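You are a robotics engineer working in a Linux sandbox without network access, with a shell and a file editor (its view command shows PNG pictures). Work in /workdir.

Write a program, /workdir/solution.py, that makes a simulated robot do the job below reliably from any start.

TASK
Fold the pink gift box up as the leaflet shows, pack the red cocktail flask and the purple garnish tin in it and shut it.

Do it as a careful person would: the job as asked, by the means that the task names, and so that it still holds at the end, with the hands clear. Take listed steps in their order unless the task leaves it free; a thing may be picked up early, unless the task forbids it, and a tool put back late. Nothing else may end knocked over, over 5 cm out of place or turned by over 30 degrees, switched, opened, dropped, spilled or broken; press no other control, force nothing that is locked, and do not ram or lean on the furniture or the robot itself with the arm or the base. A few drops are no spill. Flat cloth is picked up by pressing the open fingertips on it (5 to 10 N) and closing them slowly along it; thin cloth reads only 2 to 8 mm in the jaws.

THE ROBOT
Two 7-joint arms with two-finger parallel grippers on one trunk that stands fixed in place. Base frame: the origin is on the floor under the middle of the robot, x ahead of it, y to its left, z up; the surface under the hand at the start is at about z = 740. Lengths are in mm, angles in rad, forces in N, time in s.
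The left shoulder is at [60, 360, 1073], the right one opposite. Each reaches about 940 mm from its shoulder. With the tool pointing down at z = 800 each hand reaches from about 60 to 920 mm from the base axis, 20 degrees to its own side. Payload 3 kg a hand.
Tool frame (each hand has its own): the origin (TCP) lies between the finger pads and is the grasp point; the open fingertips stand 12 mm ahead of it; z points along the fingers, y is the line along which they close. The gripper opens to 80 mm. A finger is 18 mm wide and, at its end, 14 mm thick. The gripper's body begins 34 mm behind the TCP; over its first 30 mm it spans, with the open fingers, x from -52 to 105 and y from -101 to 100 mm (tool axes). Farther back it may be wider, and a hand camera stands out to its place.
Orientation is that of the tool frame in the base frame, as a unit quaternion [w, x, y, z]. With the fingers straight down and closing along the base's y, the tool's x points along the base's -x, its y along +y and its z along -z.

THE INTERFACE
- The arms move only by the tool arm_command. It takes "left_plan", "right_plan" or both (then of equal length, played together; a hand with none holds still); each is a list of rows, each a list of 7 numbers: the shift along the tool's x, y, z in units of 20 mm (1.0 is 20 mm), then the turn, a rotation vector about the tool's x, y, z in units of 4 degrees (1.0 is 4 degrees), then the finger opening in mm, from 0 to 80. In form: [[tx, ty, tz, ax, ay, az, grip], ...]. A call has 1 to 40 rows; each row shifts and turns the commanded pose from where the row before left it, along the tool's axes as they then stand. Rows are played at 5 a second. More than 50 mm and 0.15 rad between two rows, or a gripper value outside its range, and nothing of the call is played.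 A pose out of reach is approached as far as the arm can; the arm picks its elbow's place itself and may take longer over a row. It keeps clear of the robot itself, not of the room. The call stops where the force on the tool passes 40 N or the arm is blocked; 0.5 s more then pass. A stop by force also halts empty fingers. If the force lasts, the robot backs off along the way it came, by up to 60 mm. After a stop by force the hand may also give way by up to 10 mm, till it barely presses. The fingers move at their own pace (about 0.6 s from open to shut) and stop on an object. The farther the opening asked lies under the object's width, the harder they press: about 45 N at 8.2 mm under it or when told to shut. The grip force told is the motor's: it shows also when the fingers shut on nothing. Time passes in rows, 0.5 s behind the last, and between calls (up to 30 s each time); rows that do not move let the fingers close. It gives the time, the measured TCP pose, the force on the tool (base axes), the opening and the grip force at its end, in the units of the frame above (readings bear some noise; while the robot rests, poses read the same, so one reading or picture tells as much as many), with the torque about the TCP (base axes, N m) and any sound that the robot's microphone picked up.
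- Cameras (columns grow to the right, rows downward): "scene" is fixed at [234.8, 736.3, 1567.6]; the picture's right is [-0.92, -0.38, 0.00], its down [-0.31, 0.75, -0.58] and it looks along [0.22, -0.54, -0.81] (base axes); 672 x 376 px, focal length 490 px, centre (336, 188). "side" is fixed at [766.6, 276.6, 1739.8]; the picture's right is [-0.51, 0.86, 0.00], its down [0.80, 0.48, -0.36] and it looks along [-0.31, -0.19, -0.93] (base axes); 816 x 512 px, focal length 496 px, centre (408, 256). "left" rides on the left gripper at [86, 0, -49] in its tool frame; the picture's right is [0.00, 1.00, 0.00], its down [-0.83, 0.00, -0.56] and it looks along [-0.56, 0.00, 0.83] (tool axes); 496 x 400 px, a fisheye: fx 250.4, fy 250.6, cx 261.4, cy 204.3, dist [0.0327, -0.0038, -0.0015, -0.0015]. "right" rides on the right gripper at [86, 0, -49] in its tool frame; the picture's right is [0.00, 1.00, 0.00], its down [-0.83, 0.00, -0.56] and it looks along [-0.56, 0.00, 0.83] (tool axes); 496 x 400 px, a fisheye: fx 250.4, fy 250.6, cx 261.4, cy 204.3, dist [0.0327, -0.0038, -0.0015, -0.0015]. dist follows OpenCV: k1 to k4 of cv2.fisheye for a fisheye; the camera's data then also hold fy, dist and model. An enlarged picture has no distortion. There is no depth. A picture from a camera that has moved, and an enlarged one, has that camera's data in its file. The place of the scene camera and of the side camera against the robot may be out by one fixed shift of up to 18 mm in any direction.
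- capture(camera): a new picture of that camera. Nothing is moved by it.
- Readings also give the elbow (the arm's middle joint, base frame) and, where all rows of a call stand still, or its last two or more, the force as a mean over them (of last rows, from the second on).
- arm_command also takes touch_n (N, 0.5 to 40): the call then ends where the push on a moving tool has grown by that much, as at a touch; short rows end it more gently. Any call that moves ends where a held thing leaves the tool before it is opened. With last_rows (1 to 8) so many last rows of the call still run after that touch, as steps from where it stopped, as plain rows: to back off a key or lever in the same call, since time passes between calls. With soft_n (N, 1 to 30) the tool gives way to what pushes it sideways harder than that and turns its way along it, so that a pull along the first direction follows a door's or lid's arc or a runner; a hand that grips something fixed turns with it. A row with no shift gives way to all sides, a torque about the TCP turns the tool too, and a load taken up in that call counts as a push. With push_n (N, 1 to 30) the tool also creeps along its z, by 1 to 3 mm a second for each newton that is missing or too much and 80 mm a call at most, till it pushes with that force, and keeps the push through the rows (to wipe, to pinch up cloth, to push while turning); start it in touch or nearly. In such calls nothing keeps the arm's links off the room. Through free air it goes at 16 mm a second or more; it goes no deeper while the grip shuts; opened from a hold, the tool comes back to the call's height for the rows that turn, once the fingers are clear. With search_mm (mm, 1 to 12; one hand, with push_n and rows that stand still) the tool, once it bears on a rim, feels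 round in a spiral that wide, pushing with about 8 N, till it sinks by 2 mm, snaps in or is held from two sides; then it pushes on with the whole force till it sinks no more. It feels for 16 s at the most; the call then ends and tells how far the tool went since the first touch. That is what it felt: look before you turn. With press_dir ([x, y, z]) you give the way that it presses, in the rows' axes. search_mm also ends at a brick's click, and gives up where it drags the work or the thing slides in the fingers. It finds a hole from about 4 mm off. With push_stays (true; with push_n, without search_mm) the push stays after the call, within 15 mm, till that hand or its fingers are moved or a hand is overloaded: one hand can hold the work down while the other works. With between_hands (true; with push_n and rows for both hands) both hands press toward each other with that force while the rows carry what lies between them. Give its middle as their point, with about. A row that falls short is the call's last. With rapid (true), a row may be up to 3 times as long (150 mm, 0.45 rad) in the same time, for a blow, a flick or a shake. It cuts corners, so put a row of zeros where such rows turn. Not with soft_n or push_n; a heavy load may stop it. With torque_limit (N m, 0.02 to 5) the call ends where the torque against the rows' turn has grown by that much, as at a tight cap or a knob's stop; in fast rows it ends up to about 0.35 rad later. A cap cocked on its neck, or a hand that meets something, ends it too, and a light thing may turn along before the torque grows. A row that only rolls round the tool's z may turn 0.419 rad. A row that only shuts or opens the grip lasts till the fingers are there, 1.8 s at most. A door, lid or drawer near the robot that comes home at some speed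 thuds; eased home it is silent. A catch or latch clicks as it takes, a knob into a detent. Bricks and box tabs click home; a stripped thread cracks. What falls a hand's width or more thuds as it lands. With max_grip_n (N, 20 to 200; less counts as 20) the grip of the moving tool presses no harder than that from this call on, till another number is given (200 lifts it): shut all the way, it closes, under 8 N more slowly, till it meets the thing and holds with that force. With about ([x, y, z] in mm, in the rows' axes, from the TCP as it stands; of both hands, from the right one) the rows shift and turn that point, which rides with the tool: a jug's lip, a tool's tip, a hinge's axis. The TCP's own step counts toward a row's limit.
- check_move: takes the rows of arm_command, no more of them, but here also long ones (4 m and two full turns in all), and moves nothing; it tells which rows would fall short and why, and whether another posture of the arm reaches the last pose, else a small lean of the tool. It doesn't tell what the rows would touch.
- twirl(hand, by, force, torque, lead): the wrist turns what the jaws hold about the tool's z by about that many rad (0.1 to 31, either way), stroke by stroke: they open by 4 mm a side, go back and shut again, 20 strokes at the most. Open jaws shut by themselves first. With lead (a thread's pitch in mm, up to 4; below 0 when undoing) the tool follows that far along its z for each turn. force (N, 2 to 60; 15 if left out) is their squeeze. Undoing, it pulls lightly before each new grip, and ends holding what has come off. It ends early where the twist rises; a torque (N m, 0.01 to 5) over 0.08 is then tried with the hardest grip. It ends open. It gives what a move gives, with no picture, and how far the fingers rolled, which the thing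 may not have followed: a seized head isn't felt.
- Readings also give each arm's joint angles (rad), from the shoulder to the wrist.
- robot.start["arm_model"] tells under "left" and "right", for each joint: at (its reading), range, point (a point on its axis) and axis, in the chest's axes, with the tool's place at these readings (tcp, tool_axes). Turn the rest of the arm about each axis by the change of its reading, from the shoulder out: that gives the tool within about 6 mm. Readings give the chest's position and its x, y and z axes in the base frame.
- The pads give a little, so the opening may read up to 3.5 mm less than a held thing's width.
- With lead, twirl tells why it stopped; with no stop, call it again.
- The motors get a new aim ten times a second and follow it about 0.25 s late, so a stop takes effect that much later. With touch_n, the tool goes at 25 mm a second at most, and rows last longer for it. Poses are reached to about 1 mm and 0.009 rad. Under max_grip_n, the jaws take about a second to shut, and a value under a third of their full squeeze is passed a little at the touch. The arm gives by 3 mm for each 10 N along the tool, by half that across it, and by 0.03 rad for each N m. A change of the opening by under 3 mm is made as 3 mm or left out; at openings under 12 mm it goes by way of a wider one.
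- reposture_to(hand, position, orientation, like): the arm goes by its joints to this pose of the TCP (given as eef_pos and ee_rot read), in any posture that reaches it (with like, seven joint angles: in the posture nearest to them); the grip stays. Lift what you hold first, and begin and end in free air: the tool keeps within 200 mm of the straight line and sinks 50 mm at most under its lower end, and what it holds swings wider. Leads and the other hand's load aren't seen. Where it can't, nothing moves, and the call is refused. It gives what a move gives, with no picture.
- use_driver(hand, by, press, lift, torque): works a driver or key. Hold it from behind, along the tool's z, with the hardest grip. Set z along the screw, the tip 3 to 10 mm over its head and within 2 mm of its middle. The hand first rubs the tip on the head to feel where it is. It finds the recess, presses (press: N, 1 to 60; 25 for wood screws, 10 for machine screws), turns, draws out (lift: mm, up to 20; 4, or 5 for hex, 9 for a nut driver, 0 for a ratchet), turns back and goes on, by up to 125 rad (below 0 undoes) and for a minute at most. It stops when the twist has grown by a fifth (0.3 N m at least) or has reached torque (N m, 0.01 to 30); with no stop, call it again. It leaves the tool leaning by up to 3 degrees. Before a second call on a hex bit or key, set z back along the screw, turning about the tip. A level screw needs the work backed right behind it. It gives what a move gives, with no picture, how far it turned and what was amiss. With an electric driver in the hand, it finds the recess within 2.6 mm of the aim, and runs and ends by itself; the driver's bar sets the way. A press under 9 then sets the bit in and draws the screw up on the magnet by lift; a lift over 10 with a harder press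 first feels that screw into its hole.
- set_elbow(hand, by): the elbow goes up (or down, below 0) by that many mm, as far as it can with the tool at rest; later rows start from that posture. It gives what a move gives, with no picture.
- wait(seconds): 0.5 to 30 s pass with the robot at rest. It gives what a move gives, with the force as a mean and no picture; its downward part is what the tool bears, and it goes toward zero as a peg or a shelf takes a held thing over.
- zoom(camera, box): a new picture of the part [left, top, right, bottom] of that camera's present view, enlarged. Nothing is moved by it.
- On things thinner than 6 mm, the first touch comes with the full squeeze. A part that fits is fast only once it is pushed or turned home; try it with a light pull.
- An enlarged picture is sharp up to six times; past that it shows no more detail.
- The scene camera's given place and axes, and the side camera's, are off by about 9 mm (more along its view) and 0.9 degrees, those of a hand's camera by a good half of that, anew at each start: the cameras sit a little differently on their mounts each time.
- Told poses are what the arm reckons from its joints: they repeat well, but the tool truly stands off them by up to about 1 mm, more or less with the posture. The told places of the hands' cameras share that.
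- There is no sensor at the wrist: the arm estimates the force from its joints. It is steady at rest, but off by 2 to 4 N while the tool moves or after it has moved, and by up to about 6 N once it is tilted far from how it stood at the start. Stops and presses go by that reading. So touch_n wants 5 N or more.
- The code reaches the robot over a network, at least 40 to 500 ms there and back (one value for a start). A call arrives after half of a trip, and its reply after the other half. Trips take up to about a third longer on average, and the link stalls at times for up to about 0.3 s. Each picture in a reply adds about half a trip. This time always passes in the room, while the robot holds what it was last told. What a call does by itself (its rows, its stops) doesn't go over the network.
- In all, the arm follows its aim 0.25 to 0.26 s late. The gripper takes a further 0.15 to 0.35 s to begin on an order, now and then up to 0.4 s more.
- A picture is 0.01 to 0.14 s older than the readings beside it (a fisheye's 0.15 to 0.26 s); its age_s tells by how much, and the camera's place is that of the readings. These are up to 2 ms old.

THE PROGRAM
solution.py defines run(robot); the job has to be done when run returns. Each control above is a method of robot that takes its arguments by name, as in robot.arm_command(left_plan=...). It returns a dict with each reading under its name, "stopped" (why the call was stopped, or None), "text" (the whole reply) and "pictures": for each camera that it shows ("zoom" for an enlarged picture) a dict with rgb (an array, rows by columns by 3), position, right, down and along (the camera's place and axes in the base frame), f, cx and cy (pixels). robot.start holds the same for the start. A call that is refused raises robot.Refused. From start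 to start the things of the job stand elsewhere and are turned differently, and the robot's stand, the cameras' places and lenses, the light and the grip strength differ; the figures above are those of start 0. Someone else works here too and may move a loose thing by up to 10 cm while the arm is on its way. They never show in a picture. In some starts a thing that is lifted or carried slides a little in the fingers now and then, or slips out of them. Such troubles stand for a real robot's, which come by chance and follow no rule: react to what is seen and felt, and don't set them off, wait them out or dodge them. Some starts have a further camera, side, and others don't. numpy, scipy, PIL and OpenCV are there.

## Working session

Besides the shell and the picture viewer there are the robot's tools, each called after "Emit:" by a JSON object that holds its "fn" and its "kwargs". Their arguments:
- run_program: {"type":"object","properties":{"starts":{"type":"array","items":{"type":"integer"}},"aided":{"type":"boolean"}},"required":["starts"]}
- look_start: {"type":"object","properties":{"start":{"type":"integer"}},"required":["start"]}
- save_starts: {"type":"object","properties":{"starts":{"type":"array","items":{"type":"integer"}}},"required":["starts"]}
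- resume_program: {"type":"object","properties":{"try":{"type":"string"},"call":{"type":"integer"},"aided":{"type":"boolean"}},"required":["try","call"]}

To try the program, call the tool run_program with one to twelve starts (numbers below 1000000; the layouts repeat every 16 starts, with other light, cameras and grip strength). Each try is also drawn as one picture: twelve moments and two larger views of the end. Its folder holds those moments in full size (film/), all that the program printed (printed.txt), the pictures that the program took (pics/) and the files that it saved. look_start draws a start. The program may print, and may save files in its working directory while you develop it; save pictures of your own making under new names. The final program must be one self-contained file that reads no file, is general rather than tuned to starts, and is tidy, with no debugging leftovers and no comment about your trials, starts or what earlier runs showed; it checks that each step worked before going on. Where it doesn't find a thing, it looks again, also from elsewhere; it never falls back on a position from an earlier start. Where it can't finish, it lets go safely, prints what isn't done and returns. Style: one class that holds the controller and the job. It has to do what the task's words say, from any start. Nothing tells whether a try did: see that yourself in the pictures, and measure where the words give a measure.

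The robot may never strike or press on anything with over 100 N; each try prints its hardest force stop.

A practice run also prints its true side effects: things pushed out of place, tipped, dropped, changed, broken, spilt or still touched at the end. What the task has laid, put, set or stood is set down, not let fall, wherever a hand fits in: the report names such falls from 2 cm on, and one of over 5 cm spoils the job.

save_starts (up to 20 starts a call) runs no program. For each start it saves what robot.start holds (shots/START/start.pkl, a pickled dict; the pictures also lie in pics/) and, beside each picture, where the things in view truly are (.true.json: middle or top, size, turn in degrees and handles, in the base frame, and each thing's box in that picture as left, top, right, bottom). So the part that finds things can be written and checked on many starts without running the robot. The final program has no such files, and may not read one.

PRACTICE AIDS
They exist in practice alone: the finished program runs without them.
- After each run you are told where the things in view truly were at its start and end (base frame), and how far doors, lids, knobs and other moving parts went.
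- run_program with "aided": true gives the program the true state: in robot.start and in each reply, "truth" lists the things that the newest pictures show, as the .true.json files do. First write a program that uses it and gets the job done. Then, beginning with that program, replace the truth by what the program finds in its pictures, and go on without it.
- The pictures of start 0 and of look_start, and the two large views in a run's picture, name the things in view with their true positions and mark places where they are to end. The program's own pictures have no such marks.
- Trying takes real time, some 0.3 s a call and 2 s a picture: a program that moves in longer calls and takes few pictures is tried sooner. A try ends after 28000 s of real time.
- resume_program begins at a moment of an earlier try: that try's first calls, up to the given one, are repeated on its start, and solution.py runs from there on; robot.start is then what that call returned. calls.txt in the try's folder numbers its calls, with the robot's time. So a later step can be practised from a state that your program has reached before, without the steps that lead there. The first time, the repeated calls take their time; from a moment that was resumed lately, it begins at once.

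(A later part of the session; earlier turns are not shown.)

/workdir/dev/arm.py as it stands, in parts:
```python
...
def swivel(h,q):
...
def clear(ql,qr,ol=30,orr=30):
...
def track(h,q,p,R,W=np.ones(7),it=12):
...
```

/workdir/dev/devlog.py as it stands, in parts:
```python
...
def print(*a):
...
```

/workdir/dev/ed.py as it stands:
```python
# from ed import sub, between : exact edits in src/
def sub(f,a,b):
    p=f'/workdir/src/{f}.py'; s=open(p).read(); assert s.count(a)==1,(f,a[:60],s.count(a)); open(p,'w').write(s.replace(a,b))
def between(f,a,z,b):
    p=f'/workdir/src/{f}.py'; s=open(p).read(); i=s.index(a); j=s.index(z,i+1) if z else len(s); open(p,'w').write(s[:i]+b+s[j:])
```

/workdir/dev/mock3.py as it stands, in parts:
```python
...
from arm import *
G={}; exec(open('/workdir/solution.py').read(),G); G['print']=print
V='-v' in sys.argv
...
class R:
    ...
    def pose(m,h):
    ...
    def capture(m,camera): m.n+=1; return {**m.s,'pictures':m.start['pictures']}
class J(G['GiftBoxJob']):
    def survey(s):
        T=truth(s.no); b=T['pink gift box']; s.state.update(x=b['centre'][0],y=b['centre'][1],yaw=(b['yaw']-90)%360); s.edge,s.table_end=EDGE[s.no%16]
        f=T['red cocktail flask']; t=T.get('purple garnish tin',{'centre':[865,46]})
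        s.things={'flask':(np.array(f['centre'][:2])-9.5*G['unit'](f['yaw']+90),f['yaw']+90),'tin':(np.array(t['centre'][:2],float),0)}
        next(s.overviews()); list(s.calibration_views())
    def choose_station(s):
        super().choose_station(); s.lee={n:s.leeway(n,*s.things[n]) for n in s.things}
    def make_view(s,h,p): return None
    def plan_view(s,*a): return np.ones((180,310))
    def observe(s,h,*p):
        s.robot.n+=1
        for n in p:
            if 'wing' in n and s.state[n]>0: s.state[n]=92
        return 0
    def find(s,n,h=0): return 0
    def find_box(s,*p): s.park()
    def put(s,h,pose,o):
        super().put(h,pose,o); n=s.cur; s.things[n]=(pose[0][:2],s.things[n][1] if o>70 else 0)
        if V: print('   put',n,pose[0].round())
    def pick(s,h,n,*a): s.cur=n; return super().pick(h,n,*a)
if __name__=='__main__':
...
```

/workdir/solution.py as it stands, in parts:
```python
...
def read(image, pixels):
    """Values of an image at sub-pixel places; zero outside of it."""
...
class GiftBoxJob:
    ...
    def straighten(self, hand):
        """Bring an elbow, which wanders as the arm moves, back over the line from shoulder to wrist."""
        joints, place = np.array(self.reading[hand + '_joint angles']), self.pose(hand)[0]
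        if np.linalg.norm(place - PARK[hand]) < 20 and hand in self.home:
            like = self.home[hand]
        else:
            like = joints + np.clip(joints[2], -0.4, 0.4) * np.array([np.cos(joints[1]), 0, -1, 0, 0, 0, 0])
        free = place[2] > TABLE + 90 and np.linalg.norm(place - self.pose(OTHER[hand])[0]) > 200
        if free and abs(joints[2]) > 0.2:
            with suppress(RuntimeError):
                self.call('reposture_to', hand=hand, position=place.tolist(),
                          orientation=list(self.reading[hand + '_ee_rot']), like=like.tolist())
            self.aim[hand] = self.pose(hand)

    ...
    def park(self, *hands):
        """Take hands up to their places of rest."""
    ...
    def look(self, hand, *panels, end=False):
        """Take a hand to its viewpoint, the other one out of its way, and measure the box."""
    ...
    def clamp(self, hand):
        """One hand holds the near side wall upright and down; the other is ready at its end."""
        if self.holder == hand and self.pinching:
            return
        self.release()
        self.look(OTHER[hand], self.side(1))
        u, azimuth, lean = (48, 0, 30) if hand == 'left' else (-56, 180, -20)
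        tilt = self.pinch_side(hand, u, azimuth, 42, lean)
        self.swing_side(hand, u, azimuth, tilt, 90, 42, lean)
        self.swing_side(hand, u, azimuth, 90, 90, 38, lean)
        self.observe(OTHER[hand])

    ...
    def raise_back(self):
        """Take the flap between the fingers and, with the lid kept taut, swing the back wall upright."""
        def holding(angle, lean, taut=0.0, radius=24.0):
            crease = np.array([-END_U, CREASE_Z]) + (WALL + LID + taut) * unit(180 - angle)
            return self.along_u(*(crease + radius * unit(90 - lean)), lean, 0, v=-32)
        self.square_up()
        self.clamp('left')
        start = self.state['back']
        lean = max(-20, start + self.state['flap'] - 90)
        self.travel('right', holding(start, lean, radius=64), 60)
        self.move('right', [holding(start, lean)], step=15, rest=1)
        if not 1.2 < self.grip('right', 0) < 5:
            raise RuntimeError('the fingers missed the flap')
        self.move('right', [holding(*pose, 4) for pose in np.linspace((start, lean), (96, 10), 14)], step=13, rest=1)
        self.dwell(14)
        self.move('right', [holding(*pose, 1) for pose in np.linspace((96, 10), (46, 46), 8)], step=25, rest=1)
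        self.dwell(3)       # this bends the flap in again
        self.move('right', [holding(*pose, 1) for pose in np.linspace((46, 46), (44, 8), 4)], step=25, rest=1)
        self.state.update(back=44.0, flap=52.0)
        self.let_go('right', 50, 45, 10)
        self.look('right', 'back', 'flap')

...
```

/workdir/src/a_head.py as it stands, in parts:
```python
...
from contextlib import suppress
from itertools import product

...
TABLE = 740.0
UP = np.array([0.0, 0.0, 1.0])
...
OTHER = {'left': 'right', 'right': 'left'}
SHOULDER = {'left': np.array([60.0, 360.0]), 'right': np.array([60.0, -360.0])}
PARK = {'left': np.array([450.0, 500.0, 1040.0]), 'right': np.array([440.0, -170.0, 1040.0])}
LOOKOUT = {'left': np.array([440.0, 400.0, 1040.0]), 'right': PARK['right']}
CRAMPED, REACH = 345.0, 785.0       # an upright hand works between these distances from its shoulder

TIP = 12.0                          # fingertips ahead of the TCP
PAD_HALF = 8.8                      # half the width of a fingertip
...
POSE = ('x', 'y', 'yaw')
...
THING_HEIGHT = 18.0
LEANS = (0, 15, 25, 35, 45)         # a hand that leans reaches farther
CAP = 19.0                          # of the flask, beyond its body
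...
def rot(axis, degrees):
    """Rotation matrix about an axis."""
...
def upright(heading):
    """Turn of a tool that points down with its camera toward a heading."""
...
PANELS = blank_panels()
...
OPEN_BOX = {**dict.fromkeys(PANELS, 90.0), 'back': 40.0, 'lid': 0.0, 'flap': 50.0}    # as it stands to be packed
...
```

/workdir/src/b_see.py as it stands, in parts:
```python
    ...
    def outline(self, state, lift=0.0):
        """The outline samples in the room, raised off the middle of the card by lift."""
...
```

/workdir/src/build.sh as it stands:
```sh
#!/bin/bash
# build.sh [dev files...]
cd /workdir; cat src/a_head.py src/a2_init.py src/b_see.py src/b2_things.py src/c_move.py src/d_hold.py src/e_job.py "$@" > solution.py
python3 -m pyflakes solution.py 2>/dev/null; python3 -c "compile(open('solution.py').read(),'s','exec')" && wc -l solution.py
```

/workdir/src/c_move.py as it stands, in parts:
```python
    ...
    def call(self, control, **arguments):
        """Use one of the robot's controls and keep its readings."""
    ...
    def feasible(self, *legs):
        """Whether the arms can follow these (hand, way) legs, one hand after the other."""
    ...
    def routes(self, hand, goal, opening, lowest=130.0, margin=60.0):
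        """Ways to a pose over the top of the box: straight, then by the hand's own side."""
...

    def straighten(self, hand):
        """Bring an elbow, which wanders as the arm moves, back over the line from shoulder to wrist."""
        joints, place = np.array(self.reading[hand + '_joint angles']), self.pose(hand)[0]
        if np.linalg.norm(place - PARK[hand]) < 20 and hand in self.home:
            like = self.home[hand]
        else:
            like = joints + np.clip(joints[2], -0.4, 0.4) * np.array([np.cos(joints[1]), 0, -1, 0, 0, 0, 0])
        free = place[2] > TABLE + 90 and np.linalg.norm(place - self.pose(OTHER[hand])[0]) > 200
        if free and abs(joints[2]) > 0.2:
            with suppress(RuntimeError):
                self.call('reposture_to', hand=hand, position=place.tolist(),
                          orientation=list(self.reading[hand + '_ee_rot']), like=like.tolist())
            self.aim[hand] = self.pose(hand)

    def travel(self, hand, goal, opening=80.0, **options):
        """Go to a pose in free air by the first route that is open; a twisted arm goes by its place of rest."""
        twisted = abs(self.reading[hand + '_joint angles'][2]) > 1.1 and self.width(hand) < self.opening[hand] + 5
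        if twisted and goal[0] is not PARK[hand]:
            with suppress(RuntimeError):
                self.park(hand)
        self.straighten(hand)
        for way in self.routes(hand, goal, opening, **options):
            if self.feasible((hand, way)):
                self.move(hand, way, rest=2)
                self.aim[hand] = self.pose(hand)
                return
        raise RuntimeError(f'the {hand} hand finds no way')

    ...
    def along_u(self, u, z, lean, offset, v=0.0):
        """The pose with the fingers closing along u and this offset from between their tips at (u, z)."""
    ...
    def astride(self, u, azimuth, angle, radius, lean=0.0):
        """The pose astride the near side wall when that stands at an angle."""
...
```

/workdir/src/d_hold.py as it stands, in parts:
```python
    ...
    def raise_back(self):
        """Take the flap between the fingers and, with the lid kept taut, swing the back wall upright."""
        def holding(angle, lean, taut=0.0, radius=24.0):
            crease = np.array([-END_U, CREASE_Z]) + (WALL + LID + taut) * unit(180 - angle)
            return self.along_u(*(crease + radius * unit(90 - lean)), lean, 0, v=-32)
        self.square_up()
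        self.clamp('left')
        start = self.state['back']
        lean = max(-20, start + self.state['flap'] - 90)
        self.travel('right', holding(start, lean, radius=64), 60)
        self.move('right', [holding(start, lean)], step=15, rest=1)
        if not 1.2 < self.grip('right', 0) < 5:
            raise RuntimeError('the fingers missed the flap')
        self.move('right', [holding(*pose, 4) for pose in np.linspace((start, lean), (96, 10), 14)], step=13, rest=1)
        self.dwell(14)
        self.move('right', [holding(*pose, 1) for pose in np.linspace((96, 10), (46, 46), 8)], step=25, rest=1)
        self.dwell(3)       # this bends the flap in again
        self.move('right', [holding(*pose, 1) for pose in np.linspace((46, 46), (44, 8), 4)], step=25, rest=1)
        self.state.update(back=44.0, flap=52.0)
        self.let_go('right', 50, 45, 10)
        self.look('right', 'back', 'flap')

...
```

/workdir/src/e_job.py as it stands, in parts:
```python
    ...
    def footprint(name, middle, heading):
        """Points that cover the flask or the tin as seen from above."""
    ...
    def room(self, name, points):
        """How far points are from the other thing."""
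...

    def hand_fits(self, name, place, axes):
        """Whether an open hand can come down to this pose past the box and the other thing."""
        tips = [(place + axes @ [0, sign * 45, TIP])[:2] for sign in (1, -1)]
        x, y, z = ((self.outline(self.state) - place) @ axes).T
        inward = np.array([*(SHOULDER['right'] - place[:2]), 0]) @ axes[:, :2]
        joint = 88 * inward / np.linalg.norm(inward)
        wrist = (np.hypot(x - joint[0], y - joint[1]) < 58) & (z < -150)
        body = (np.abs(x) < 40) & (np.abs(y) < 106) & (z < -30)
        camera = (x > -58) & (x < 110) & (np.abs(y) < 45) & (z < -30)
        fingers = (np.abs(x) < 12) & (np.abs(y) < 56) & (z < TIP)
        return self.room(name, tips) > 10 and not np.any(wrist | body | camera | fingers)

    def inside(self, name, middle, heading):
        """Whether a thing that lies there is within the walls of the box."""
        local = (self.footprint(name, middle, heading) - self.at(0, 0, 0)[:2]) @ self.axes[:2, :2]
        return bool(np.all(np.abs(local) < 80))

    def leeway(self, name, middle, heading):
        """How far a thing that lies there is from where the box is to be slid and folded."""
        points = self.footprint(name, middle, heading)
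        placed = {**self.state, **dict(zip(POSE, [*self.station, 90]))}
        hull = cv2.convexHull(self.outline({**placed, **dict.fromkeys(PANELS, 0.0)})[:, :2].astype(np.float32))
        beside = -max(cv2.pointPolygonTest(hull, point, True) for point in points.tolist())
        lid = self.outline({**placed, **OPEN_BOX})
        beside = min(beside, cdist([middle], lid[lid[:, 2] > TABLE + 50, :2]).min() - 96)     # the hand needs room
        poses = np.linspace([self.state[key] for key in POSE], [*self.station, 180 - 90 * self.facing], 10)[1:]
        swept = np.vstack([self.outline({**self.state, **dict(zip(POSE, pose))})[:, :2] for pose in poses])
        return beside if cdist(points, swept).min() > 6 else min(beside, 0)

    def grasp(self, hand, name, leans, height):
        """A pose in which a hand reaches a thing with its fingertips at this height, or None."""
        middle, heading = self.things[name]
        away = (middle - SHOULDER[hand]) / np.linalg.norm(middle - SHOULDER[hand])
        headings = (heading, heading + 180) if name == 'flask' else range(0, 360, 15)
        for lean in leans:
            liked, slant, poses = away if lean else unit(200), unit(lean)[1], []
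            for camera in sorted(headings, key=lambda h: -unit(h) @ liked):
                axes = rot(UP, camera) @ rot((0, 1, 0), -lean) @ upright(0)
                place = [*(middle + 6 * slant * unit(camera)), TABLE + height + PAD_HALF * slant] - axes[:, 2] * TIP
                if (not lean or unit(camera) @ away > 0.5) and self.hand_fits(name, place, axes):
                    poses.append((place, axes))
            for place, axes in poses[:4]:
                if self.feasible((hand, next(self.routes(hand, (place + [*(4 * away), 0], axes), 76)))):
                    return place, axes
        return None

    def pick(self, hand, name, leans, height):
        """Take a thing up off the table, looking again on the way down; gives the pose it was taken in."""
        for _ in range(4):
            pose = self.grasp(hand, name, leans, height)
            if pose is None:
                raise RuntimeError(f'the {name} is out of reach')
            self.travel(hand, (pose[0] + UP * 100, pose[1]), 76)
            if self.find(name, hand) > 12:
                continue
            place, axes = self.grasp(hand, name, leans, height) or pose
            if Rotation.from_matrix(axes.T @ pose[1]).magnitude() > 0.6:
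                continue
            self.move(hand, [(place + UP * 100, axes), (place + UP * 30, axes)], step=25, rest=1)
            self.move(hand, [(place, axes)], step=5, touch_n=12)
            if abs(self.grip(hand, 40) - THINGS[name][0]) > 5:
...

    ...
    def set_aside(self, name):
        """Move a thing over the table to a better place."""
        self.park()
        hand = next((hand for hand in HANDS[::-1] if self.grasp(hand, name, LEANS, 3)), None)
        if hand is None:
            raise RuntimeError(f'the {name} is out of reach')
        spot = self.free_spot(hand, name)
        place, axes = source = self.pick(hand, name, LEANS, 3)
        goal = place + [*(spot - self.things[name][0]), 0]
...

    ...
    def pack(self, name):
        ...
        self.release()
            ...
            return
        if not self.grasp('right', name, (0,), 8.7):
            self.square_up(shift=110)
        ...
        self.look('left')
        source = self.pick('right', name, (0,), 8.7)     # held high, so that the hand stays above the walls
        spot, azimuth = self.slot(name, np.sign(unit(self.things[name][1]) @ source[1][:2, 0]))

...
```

```bash
cd /workdir && cat > /tmp/t6.py <<'E'
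import sys; sys.path.insert(0,'/workdir/dev')
from mock3 import *
unit=G['unit']
def setup(st,x,y):
    r=R(st); j=J(r); j.state.update(x=x,y=y,yaw=90); return r,j
def sol(h,pose,q3,q0=None):
    best=None
    q=track(h,q0 if q0 is not None else [0.3,0.2,q3,2.3,0,.8,0],*pose,it=60)[0]
    for _ in range(8):
        q=q+np.clip(q[2]-q3,-.3,.3)*np.array([np.cos(q[1]),0,-1,0,0,0,0]); q,e=track(h,q,*pose,it=30)
    return q,e
if __name__=='__main__':
  for x,y in ((451,150),(501,165),(601,161)):
    r,j=setup(12,x,y); print('station',x,y)
    def holding(angle,lean,v,taut=4,radius=24):
        crease=np.array([-81.5,1.5])+(206+taut)*unit(180-angle); return j.along_u(*(crease+radius*unit(90-lean)),lean,0,v=v)
    for u,lean in ((48,15),(48,22),(48,30),(48,38)):
      for q3 in (-.4,.2):
        ql,e=sol('left',j.astride(u,0,90,38,lean),q3,[0.3,0.2,q3,2.3,0,.8,2.5]); o=f' L u{u} lean{lean} q3 {ql[2]:.2f} sw{swivel("left",ql):.0f} e{e:.0f} |'
        for v in (-32,-45):
            for a,l in ((96,10),(96,0),(80,22),(46,46)):
                qr,e=sol('right',holding(a,l,v),0,[.8,.3,0,1.8,0,.8,2]); c=clear(ql,qr,3,3); o+=f' {c[0]:4.0f}{c[1][0]}{c[2][0]}'+('!' if e>2 else '')
            o+=' |'
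        print(o)
E
python3 /tmp/t6.py
```

```text
station 451 150
 L u48 lean15 q3 0.68 sw20 e10 |  -16lh    3lh    8lh   43ll |   -9lh    8lh   13lh   46ll |
 L u48 lean15 q3 0.68 sw20 e10 |  -16lh    3lh    8lh   43ll |   -9lh    8lh   13lh   46ll |
 L u48 lean22 q3 -1.29 sw-103 e352 |   22ec   26ec   38ec   65fl |   29fc   38ec   49ec   75fl |
 L u48 lean22 q3 0.81 sw26 e0 |    1lh   20lh   29lh   61ll |    6lh   25lh   33lh   64ll |
 L u48 lean30 q3 -1.29 sw-101 e333 |   12ec   20ec   37ec   56fl |   23ec   31ec   46ec   65fl |
 L u48 lean30 q3 0.92 sw35 e0 |   37lh   57lh   68lh   98ll |   41lh   60lh   71lh  100ll |
 L u48 lean38 q3 -1.26 sw-100 e312 |   12ec   20ec   36ec   55fl |   24ec   31ec   46ec   64fl |
 L u48 lean38 q3 0.98 sw44 e0 |   78lh   98lh  109lh  139ll |   80lh  100lh  111lh  141ll |
station 501 165
 L u48 lean15 q3 0.63 sw21 e0 |  -19lh   -0lh    4lh   39ll |  -11lh    6lh    9lh   43ll |
 L u48 lean15 q3 0.63 sw21 e0 |  -19lh   -0lh    4lh   39ll |  -11lh    6lh    9lh   43ll |
 L u48 lean22 q3 0.77 sw28 e0 |    5lh   25lh   35lh   66ll |   11lh   30lh   38lh   69ll |
 L u48 lean22 q3 0.77 sw28 e0 |    5lh   25lh   35lh   66ll |   11lh   30lh   38lh   69ll |
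 L u48 lean30 q3 -1.35 sw-99 e352 |   26fc   36fc   50fc   75fl |   34fc   44fc   57fc   85fl |
 L u48 lean30 q3 0.89 sw36 e0 |   42lh   62lh   73lh  103ll |   45lh   65lh   75lh  105ll |
 L u48 lean38 q3 -1.33 sw-99 e331 |   24fc   34fc   47fc   73fl |   32fc   42fc   54fc   84fl |
 L u48 lean38 q3 -1.33 sw-99 e331 |   24fc   34fc   47fc   73fl |   32fc   42fc   54fc   84fl |
station 601 161
 L u48 lean15 q3 0.57 sw24 e0 |  -16lh    3lh    9lh   44ll |   -9lh    9lh   14lh   47ll |
 L u48 lean15 q3 0.57 sw24 e0 |  -16lh    3lh    9lh   44ll |   -9lh    9lh   14lh   47ll |
 L u48 lean22 q3 0.70 sw31 e0 |    9lh   29lh   39lh   71ll |   14lh   33lh   42lh   73ll |
 L u48 lean22 q3 0.70 sw31 e0 |    9lh   29lh   39lh   71ll |   14lh   33lh   42lh   73ll |
 L u48 lean30 q3 -1.46 sw-98 e406 |   86fc   92fc  102fc  127fl |   98fc  104fc  113fc  134fl |
 L u48 lean30 q3 0.83 sw39 e0 |   44lh   65lh   75lh  106ll |   48lh   67lh   78lh  108ll |
 L u48 lean38 q3 -1.49 sw-98 e383 |   88fc   92fc   99fc  123fl |  101fc  104fc  111fc  131fl |
 L u48 lean38 q3 -1.49 sw-98 e383 |   88fc   92fc   99fc  123fl |  101fc  104fc  111fc  131fl |
```

```bash
cd /workdir && cat > /tmp/t7.py <<'E'
import sys; sys.path.insert(0,'/workdir/dev')
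import mock3; from mock3 import *
src=open('/workdir/solution.py').read()
def build(subs):
    s=src
    for a,b in subs: assert a in s,a; s=s.replace(a,b)
    g={}; exec(s,g); g['print']=print
    return type('K',(g['GiftBoxJob'],),{k:v for k,v in J.__dict__.items() if k in('make_view','observe','find','find_box')})
def go(subs,x,y,fn,state):
    r=R(12); j=build(subs)(r); j.station=np.array([x,y],float); j.edge=x-91; j.table_end=-400; j.state.update(x=x,y=y,yaw=90,**state); j.park(); r.log=[]
    try: fn(j)
    except RuntimeError as e: return 'ERR '+str(e)[:20]
    w=min((l for l in r.log if l[1][1] not in('hand','finger','cam')),key=lambda l:l[1]); lim=min(l[3] for l in r.log)
    return f'{w[1][0]:4.0f}{w[1][1][0]}{w[1][2][0]} sw{w[4][0]:3},{w[4][1]:3} {lim[0]:.2f}{lim[1]} s{max(l[2] for l in r.log):.0f}'
OPEN={k:90. for k in G['PANELS']}
ST=((451,150),(501,165),(551,180),(601,161))
if __name__=='__main__':
  for lean in (22,30,38):
    for bias in (0,.3,.6):
      for top in (10,):
        subs=[('(48, 0, 30)',f'(48, 0, {lean})'),('(96, 10)',f'(96, {top})'),("np.clip(joints[2], -0.4, 0.4)",f"np.clip(joints[2]-{bias}*(hand=='left'), -0.4, 0.4)"),("abs(joints[2]) > 0.2",f"abs(joints[2]-{bias}*(hand=='left')) > 0.2")]
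        print(lean,bias,top,*[go(subs,x,y,lambda j:(j.look('left'),j.raise_back()),{**OPEN,'back':0,'lid':0,'flap':48})+' |' for x,y in ST])
E
python3 /tmp/t7.py
```

```text
22 0 10   -3mc sw -1, -7 0.13l4 s0 |   -4mc sw  3,-11 0.27l4 s0 |    2mc sw  6,-14 0.41l4 s0 |   18mc sw  8,-17 0.50l4 s0 |
22 0.3 10   -3mc sw -1, -7 0.13l4 s0 |   -4mc sw  3,-11 0.27l4 s0 |    2mc sw  6,-14 0.41l4 s0 |   24mc sw 10,-17 0.50l4 s0 |
22 0.6 10   -3mc sw  5, -7 0.15l4 s0 |   -2mc sw 11,-11 0.28l4 s0 |   21mc sw 15,-14 0.41l4 s0 |   58mc sw 18,-17 0.50l4 s0 |
30 0 10   -3mh sw -2, -7 0.15l4 s0 |    7mh sw  2,-11 0.29l4 s0 |   20mh sw  5,-14 0.43l4 s0 |   29mc sw  8,-17 0.50l4 s0 |
30 0.3 10   -3mh sw -2, -7 0.15l4 s0 |    7mh sw  2,-11 0.29l4 s0 |   20mh sw  6,-14 0.43l4 s0 |   31mc sw 11,-17 0.50l4 s0 |
30 0.6 10   -4mh sw  4, -7 0.16l4 s0 |   10mh sw 10,-11 0.29l4 s0 |   29mc sw 16,-14 0.43l4 s0 |   51mc sw 23,-17 0.50l4 s0 |
38 0 10    8mh sw -3, -7 0.16l4 s0 |   12mh sw  1,-11 0.31l4 s0 |   19mh sw  5,-14 0.45l4 s0 |   31mh sw  8,-17 0.50l4 s0 |
38 0.3 10    8mh sw -3, -7 0.16l4 s0 |   12mh sw  1,-11 0.31l4 s0 |   20mh sw  6,-14 0.45l4 s0 |   34mh sw 12,-17 0.50l4 s0 |
38 0.6 10    7mh sw  4, -7 0.17l4 s0 |   13mh sw  9,-11 0.31l4 s0 |   27mh sw 17,-14 0.45l4 s0 |   58mh sw 26,-17 0.50l4 s0 |
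```

```bash
cd /workdir && cat > /tmp/t8.py <<'E'
exec(open('/tmp/t7.py').read().split("if __name__")[0])
for top,v in ((10,-32),(0,-32),(0,-45),(-6,-45)):
    subs=[('(96, 10)',f'(96, {top})'),('v=-32',f'v={v}')]
    print(top,v,*[go(subs,x,y,lambda j:(j.look('left'),j.raise_back()),{**OPEN,'back':0,'lid':0,'flap':48})+' |' for x,y in ST])
E
python3 /tmp/t8.py; python3 dev/trace.py 047_start44 388 402
```

```text
10 -32   -3mh sw -2, -7 0.15l4 s0 |    7mh sw  2,-11 0.29l4 s0 |   20mh sw  5,-14 0.43l4 s0 |   29mc sw  8,-17 0.50l4 s0 |
0 -32    6mh sw -2, -6 0.15l4 s0 |   14mh sw  2,-10 0.29l4 s0 |   27mh sw  5,-13 0.43l4 s0 |   45mc sw  8,-16 0.50l4 s0 |
0 -45   17mh sw -2, -7 0.15l4 s0 |   26mh sw  2,-11 0.29l4 s0 |   39mh sw  5,-15 0.43l4 s0 |   48mc sw  8,-17 0.50l4 s0 |
-6 -45   24mh sw -2, -6 0.15l4 s0 |   31mh sw  2,-10 0.29l4 s0 |   44mh sw  5,-14 0.43l4 s0 |   57mc sw  8,-17 0.50l4 s0 |
#389 693 raise_back/travel r[-310.2  -32.4   61.4] F[ 0  0 -1] g60.0 T(452,151,91) fr90 ri90 in90 fl47 s+90 w+91 fe+90 be+85 s-89 w-90 fe-90 
#390 695 fold_back/raise_back r[-295.2  -32.    24.5] F[ 0  1 -1] g60.0  
#391 697 raise_back/grip r[-295.1  -31.6   24.7] F[ 0  1 -1] g2.6 fl68 
#392 706 fold_back/raise_back r[-66.2 -31.9 234.5] F[ 0  1 -6] g2.6 T(453,150,91) ba85 li8 fl5 be+89 
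#393 706 fold_back/raise_back r[-66.  -31.6 234.8] F[ 0  1 -6] g2.6 T(454,150,91) 
#394 713 raise_back/dwell  
#395 717 fold_back/raise_back r[-234.3  -31.4  164.9] F[ 1  0 -4] g2.6 T(453,150,91) li3 fl46 be+86 s-89 
#396 718 raise_back/let_go r[-233.6  -31.3  166.3] F[ 2  0 -4] g2.6 T(453,150,90) 
#397 720 let_go/grip r[-234.2  -31.7  165.5] F[ 0  0 -3] g49.6 fl28 
#398 721 raise_back/let_go r[-233.4  -31.1  220.6] F[ 1  1 -2] g49.6 ba38 
#399 722 travel/straighten r[-233.3  -30.7  220.6] F[ 1 -1 -2] g49.6  
#401 724 look/travel r[-200.9   69.6  260.5] F[ 0  1 -2] g79.6 w+91 be-85 
```

```bash
cd /workdir && cat > /tmp/e.py <<'E'
import sys; sys.path.insert(0,'/workdir/dev')
from ed import *
sub('d_hold','v=-32','v=-44')
sub('d_hold','(start, lean), (96, 10), 14','(start, lean), (96, 0), 14')
sub('d_hold','np.linspace((96, 10), (46, 46), 8)','np.linspace((96, 0), (46, 46), 8)')
between('c_move','    def straighten','    def travel','''    def straighten(self, hand):
        """Bring an elbow, which wanders as the arm moves, back to where it keeps the arm clear of the other one."""
        joints, place = np.array(self.reading[hand + '_joint angles']), self.pose(hand)[0]
        twist = joints[2] - ELBOW_OUT[hand]
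        if np.linalg.norm(place - PARK[hand]) < 20 and hand in self.home and abs(twist) > 0.6:
            like = self.home[hand]
        else:
            like = joints + np.clip(twist, -0.5, 0.5) * np.array([np.cos(joints[1]), 0, -1, 0, 0, 0, 0])
        free = place[2] > TABLE + 90 and np.linalg.norm(place - self.pose(OTHER[hand])[0]) > 200
        if free and abs(twist) > 0.15:
            with suppress(RuntimeError):
                self.call('reposture_to', hand=hand, position=place.tolist(),
                          orientation=list(self.reading[hand + '_ee_rot']), like=like.tolist())
            self.aim[hand] = self.pose(hand)

''')
sub('a_head',"CRAMPED, REACH =","ELBOW_OUT = {'left': 0.3, 'right': 0.1}     # the third joint's angle (rad) at which the arms have most room\nCRAMPED, REACH =")
E
python3 /tmp/e.py && src/build.sh && cat > /tmp/t9.py <<'E'
import sys; sys.path.insert(0,'/workdir/dev')
from mock3 import *
for st in (7,3):
    r=R(st); j=J(r); j.no=st; j.survey(); j.choose_station(); print(j.station,j.things,j.lee,j.edge,j.table_end)
    for n in j.things:
        print(n)
        for x in range(j.edge+30,900,30):
            print(x,' '.join(f"{j.leeway(n,np.array([x,y],float),j.things[n][1]):4.0f}"+(' ' if np.hypot(x-60,y+360)<785 else '*') for y in range(j.table_end+30,100,30)))
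E
python3 /tmp/t9.py
```

```text
1547 solution.py
[601.   160.99] {'flask': (array([779.25, -76.23]), 60.0), 'tin': (array([ 594., -173.]), 0)} {'flask': np.float64(9.250002079790505), 'tin': -24.10784912109375} 510 -230
flask
540  -27   -57   -77   -91  -104  -106  -108  -111  -112  -113 
570  -27   -57   -87  -117  -121  -123  -126  -127  -128  -128 
600  -27   -56   -83  -113  -121  -123  -125  -127  -128  -129 
630  -23   -53   -75   -93  -108  -118  -121  -123  -125  -127 
660  -13   -33   -53   -68   -94   -96  -106  -109  -111  -113 
690   10   -10   -33   -61   -80   -80   -80   -80   -81   -83 
720   32     6   -20   -40   -50   -50   -50   -50   -51   -54*
750   47    23     1   -14   -20   -20   -20   -20   -21*  -24*
780   65    44    26    14    10    10    10*   10*    9*    6*
810   86    68    53    44*   40*   40*   40*   40*   39*   36*
840  109*   93*   81*   73*   70*   70*   70*   70*   68*   66*
870  134*  120*  109*  102*  100*  100*  100*  100*   98*   96*
tin
540    0   -21   -42   -65   -94   -85   -87   -90   -92   -94 
570    0   -27   -57   -83  -105  -115  -117  -120  -122  -124 
600    0   -27   -57   -87  -117  -121  -123  -126  -127  -128 
630    0   -27   -57   -84  -106  -117  -119  -122  -124  -126 
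660    0   -23   -44   -65   -94   -87   -89   -92   -94   -96 
690   18    -4   -33   -61   -80   -80   -80   -80   -79   -78 
720   34     6   -20   -40   -50   -50   -50   -50   -49   -52*
750   47    23     1   -14   -20   -20   -20   -20   -19*  -22*
780   65    44    26    14    10    10    10*   10*   11*    7*
810   86    68    53    44*   40*   40*   40*   40*   41*   37*
840  109*   93*   81*   73*   70*   70*   70*   70*   71*   67*
870  134*  120*  109*  102*  100*  100*  100*  100*  101*   97*
[551.  180.3] {'flask': (array([640.26, -24.14]), 167.0), 'tin': (array([865.,  46.]), 0)} {'flask': -94.83217689632787, 'tin': np.float64(145.08883187486538)} 460 -225
flask
490   18   -10   -38   -64   -92  -109  -111  -113  -116  -117 
520   11   -16   -44   -71   -98  -119  -122  -124  -126  -128 
550    8   -22   -50   -77  -104  -117  -121  -123  -126  -127 
580    8   -22   -52   -82  -110  -121  -124  -126  -128  -129 
610    8   -22   -52   -80   -98  -117  -119  -121  -124  -125 
640    8   -18   -38   -61   -82   -93   -96   -98  -100  -102 
670   24     0   -20   -40   -60   -64   -66   -68   -71   -72 
700   43    23     3   -17   -31   -34   -36   -38   -41   -42 
730   65    45    25     5    -1    -4    -6    -8   -11   -12*
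760   87    67    47    31    28    26    24    22*    0*    0*
790  110    90    71    61    58    56*   54*   51*   49*    0*
820  132   113    98*   91*   88*   86*   84*   81*   79*   78*
850  155*  138*  126*  121*  118*  116*  114*  111*  109*  108*
880  179*  165*  155*  150*  148*  146*  143*  141*  139*  138*
tin
490   18   -10   -33   -53   -81   -85   -86   -89   -91   -93 
520   17   -13   -43   -71   -95  -113  -116  -119  -121  -123 
550   17   -13   -43   -73  -103  -120  -122  -125  -127  -128 
580   17   -13   -43   -72   -96  -115  -118  -121  -123  -125 
610   18   -11   -34   -54   -80   -86   -88   -91   -93   -95 
640   29     8   -19   -48   -74   -80   -80   -80   -79   -72 
670   47    19    -8   -31   -47   -50   -50   -50   -50   -46 
700   59    34    11    -7   -18   -20   -20   -20   -20   -19 
730   76    53    34    19    11    10    10    10    10     0*
760   96    76    59    47    41    40    40    40*   40*   39*
790  118   101    86    76    71    70*   70*   70*   70*   69*
820  142   127   114*  105*  101*  100*  100*  100*  100*   98*
850  167*  153*  142*  135*  131*  130*  130*  130*  130*  128*
880  194*  181*  171*  164*  160*  160*  160*  160*  160*  158*
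```

View /workdir/shots/7/pics/000_scene.png

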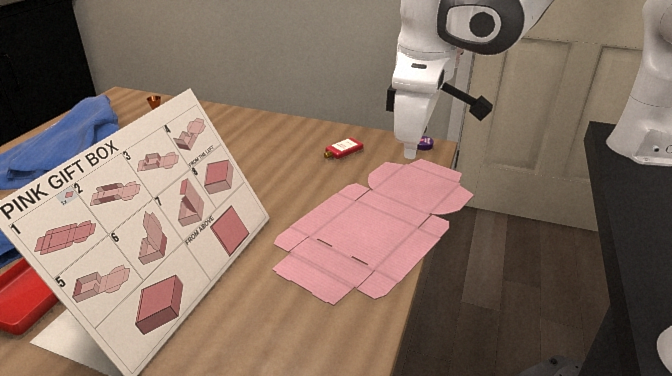

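```bash
cd /workdir && cat > /tmp/e.py <<'E'
import sys; sys.path.insert(0,'/workdir/dev')
from ed import *
between('e_job','    def hand_fits','    def inside','''    def hand_fits(self, name, place, axes, box):
        """Whether an open hand can come down to this pose past the other thing and the points of the box."""
        tips = [(place + axes @ [0, sign * 45, TIP])[:2] for sign in (1, -1)]
        x, y, z = ((box - place) @ axes).T
        inward = np.array([*(SHOULDER['right'] - place[:2]), 0]) @ axes[:, :2]
        joint = 88 * inward / np.linalg.norm(inward)
        wrist = (np.hypot(x - joint[0], y - joint[1]) < 58) & (z < -150)
        body = (np.abs(x) < 40) & (np.abs(y) < 106) & (z < -30)
        camera = (x > -58) & (x < 110) & (np.abs(y) < 45) & (z < -30)
        fingers = (np.abs(x) < 12) & (np.abs(y) < 56) & (z < TIP)
        return not np.any(wrist | body | camera | fingers) and self.room(name, tips) > 10

    def grips(self, hand, name, middle, heading, box, lean=0, height=HIGH_GRIP):
        """The poses in which a hand fits round a thing that lies there, the handiest first."""
        away = (middle - SHOULDER[hand]) / np.linalg.norm(middle - SHOULDER[hand])
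        headings = (heading, heading + 180) if name == 'flask' else range(0, 360, 15)
        liked, slant = away if lean else unit(200), unit(lean)[1]
        for camera in sorted(headings, key=lambda h: -unit(h) @ liked):
            axes = rot(UP, camera) @ rot((0, 1, 0), -lean) @ upright(0)
            place = [*(middle + 6 * slant * unit(camera)), TABLE + height + PAD_HALF * slant] - axes[:, 2] * TIP
            if (not lean or unit(camera) @ away > 0.5) and self.hand_fits(name, place, axes, box):
                yield place, axes

''')
between('e_job','    def leeway','    def pick','''    def leeway(self, name, middle, heading):
        """How far a thing that lies there is from where the box is to be folded.

        It is 0 at the most if the box is to be slid over that place, or if the thing could not be packed from it.
        """
        points = self.footprint(name, middle, heading)
        placed = {**self.state, **dict(zip(POSE, [*self.station, 90]))}
        hull = cv2.convexHull(self.outline({**placed, **dict.fromkeys(PANELS, 0.0)})[:, :2].astype(np.float32))
        beside = -max(cv2.pointPolygonTest(hull, point, True) for point in points.tolist())
        if beside <= 0 or np.linalg.norm(middle - SHOULDER['right']) > REACH:
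            return min(beside, 0)
        poses = np.linspace([self.state[key] for key in POSE], [*self.station, 180 - 90 * self.facing], 10)[1:]
        swept = np.vstack([self.outline({**self.state, **dict(zip(POSE, pose))})[:, :2] for pose in poses])
        box = self.outline({**placed, **OPEN_BOX}) + [10, -10, 0]
        handy = next(self.grips('right', name, middle, heading, box), None)
        return beside if handy and cdist(points, swept).min() > 6 else 0

    def grasp(self, hand, name, leans=(0,), height=HIGH_GRIP):
        """A pose in which a hand reaches a thing with its fingertips at this height, or None."""
        for lean in leans:
            poses = self.grips(hand, name, *self.things[name], self.outline(self.state), lean, height)
            for place, axes in islice(poses, 4):
                beyond = place + [*(place[:2] - SHOULDER[hand]) / 200, 0]
                if self.feasible((hand, next(self.routes(hand, (beyond, axes), 76)))):
                    return place, axes
        return None

''')
sub('e_job',"def pick(self, hand, name, leans, height):","def pick(self, hand, name, leans=(0,), height=HIGH_GRIP):")
sub('e_job',"""self.grasp(hand, name, LEANS, 3)), None)
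        if hand is None:
            raise RuntimeError(f'the {name} is out of reach')
""","""self.grasp(hand, name, LEANS, LOW_GRIP)), None)
        if hand is None:
            if name == 'flask':     # the tin may leave no room for the fingers
                self.set_aside('tin')
            raise RuntimeError(f'the {name} is out of reach')
""")
sub('e_job',"self.pick(hand, name, LEANS, 3)","self.pick(hand, name, LEANS, LOW_GRIP)")
sub('e_job',"if not self.grasp('right', name, (0,), 8.7):","if not self.grasp('right', name):")
sub('e_job',"self.pick('right', name, (0,), 8.7)     # held high, so that the hand stays above the walls","self.pick('right', name)")
sub('a_head',"LEANS = (0, 15","LOW_GRIP, HIGH_GRIP = 3.0, 8.7      # fingertips above the table; a high grip keeps the hand above the box's walls\nLEANS = (0, 15")
sub('a_head',"import product","import islice, product")
E
python3 /tmp/e.py && src/build.sh && cat > dev/mall.sh <<'E'
#!/bin/bash
cd /workdir; python3 dev/mock3.py 0 1 2 3 4 5 6 7 > /tmp/m1.txt 2>&1 &  python3 dev/mock3.py 8 9 10 11 12 13 14 15 > /tmp/m2.txt 2>&1; wait; cat /tmp/m1.txt /tmp/m2.txt | grep -v 'hand-hand.*short 0\|^The box is folded\|r7$'
E
chmod +x dev/mall.sh; dev/mall.sh
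```

```text
1559 solution.py
START 0 {'flask': 65, 'tin': -94} calls 449 time 774 [451.  150.3] reposture (33, 8)
  raise_far_side/square_up/pinch_side/approach/travel   14 upper-l6       sw[-6, -7] short 0 lim 0.22 l4
  fold_ear                                       11 motor-l7       sw[-5, 13] short 0 lim 0.15 l4
  raise_back                                     16 motor-hand     sw[3, -5] short 0 lim 0.16 l4
START 1 {'flask': -80, 'tin': 117} calls 448 time 776 [501.  165.3] reposture (33, 5)
START 2 {'flask': 34, 'tin': -55} calls 450 time 777 [501.  165.3] reposture (35, 5)
START 3 {'flask': -95, 'tin': 0} calls 548 time 869 [551.  180.3] reposture (41, 5)
  fold_ear                                       15 motor-l7       sw[-3, 20] short 0 lim 0.26 l4
START 4 {'flask': 115, 'tin': 154} calls 422 time 749 [601.   160.99] reposture (31, 2)
START 5 {'flask': 129, 'tin': 155} calls 422 time 750 [551.  180.3] reposture (31, 4)
  raise_far_side/fold                            17 motor-l6       sw[3, 13] short 0 lim 0.47 l4
  fold_ear                                       16 motor-l7       sw[-2, 13] short 0 lim 0.27 l4
START 6 {'flask': -29, 'tin': -40} calls 474 time 812 [501.  165.3] reposture (35, 5)
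START 7 {'flask': 0, 'tin': -24} calls 470 time 802 [601.   160.99] reposture (31, 3)
START 8 {'flask': -34, 'tin': 0} calls 488 time 817 [501.  165.3] reposture (37, 5)
START 9 {'flask': 82, 'tin': 117} calls 423 time 751 [551.  180.3] reposture (32, 4)
  fold_ear                                       16 motor-l7       sw[-2, 13] short 0 lim 0.27 l4
START 10 {'flask': 54, 'tin': 200} calls 423 time 749 [551.  180.3] reposture (32, 4)
  fold_ear                                       16 motor-l7       sw[-2, 13] short 0 lim 0.27 l4
START 11 {'flask': 146, 'tin': 148} calls 426 time 754 [501.  165.3] reposture (35, 5)
START 12 {'flask': 237, 'tin': 59} calls 424 time 754 [451.  150.3] reposture (33, 8)
  fold_ear                                       12 motor-l7       sw[-5, 13] short 0 lim 0.15 l4
  raise_back                                     16 motor-hand     sw[3, -5] short 0 lim 0.16 l4
START 13 {'flask': -13, 'tin': 163} calls 449 time 782 [451.  150.3] reposture (34, 13)
  fold_ear                                        9 motor-l7       sw[-6, 13] short 0 lim 0.15 l4
  raise_back                                     16 motor-hand     sw[3, -5] short 0 lim 0.16 l4
START 14 {'flask': 132, 'tin': 288} calls 423 time 753 [551.  180.3] reposture (32, 4)
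  raise_far_side/fold                            17 motor-l6       sw[3, 14] short 0 lim 0.47 l4
  fold_ear                                       16 motor-l7       sw[-2, 13] short 0 lim 0.27 l4
START 15 {'flask': 0, 'tin': 46} calls 469 time 821 [601.   160.99] reposture (29, 5)
  raise_far_side/fold                            15 motor-l6       sw[2, 15] short 0 lim 0.41 r2
```

```bash
cd /workdir && src/build.sh dev/devlog.py
```

```text
1643 solution.py
```

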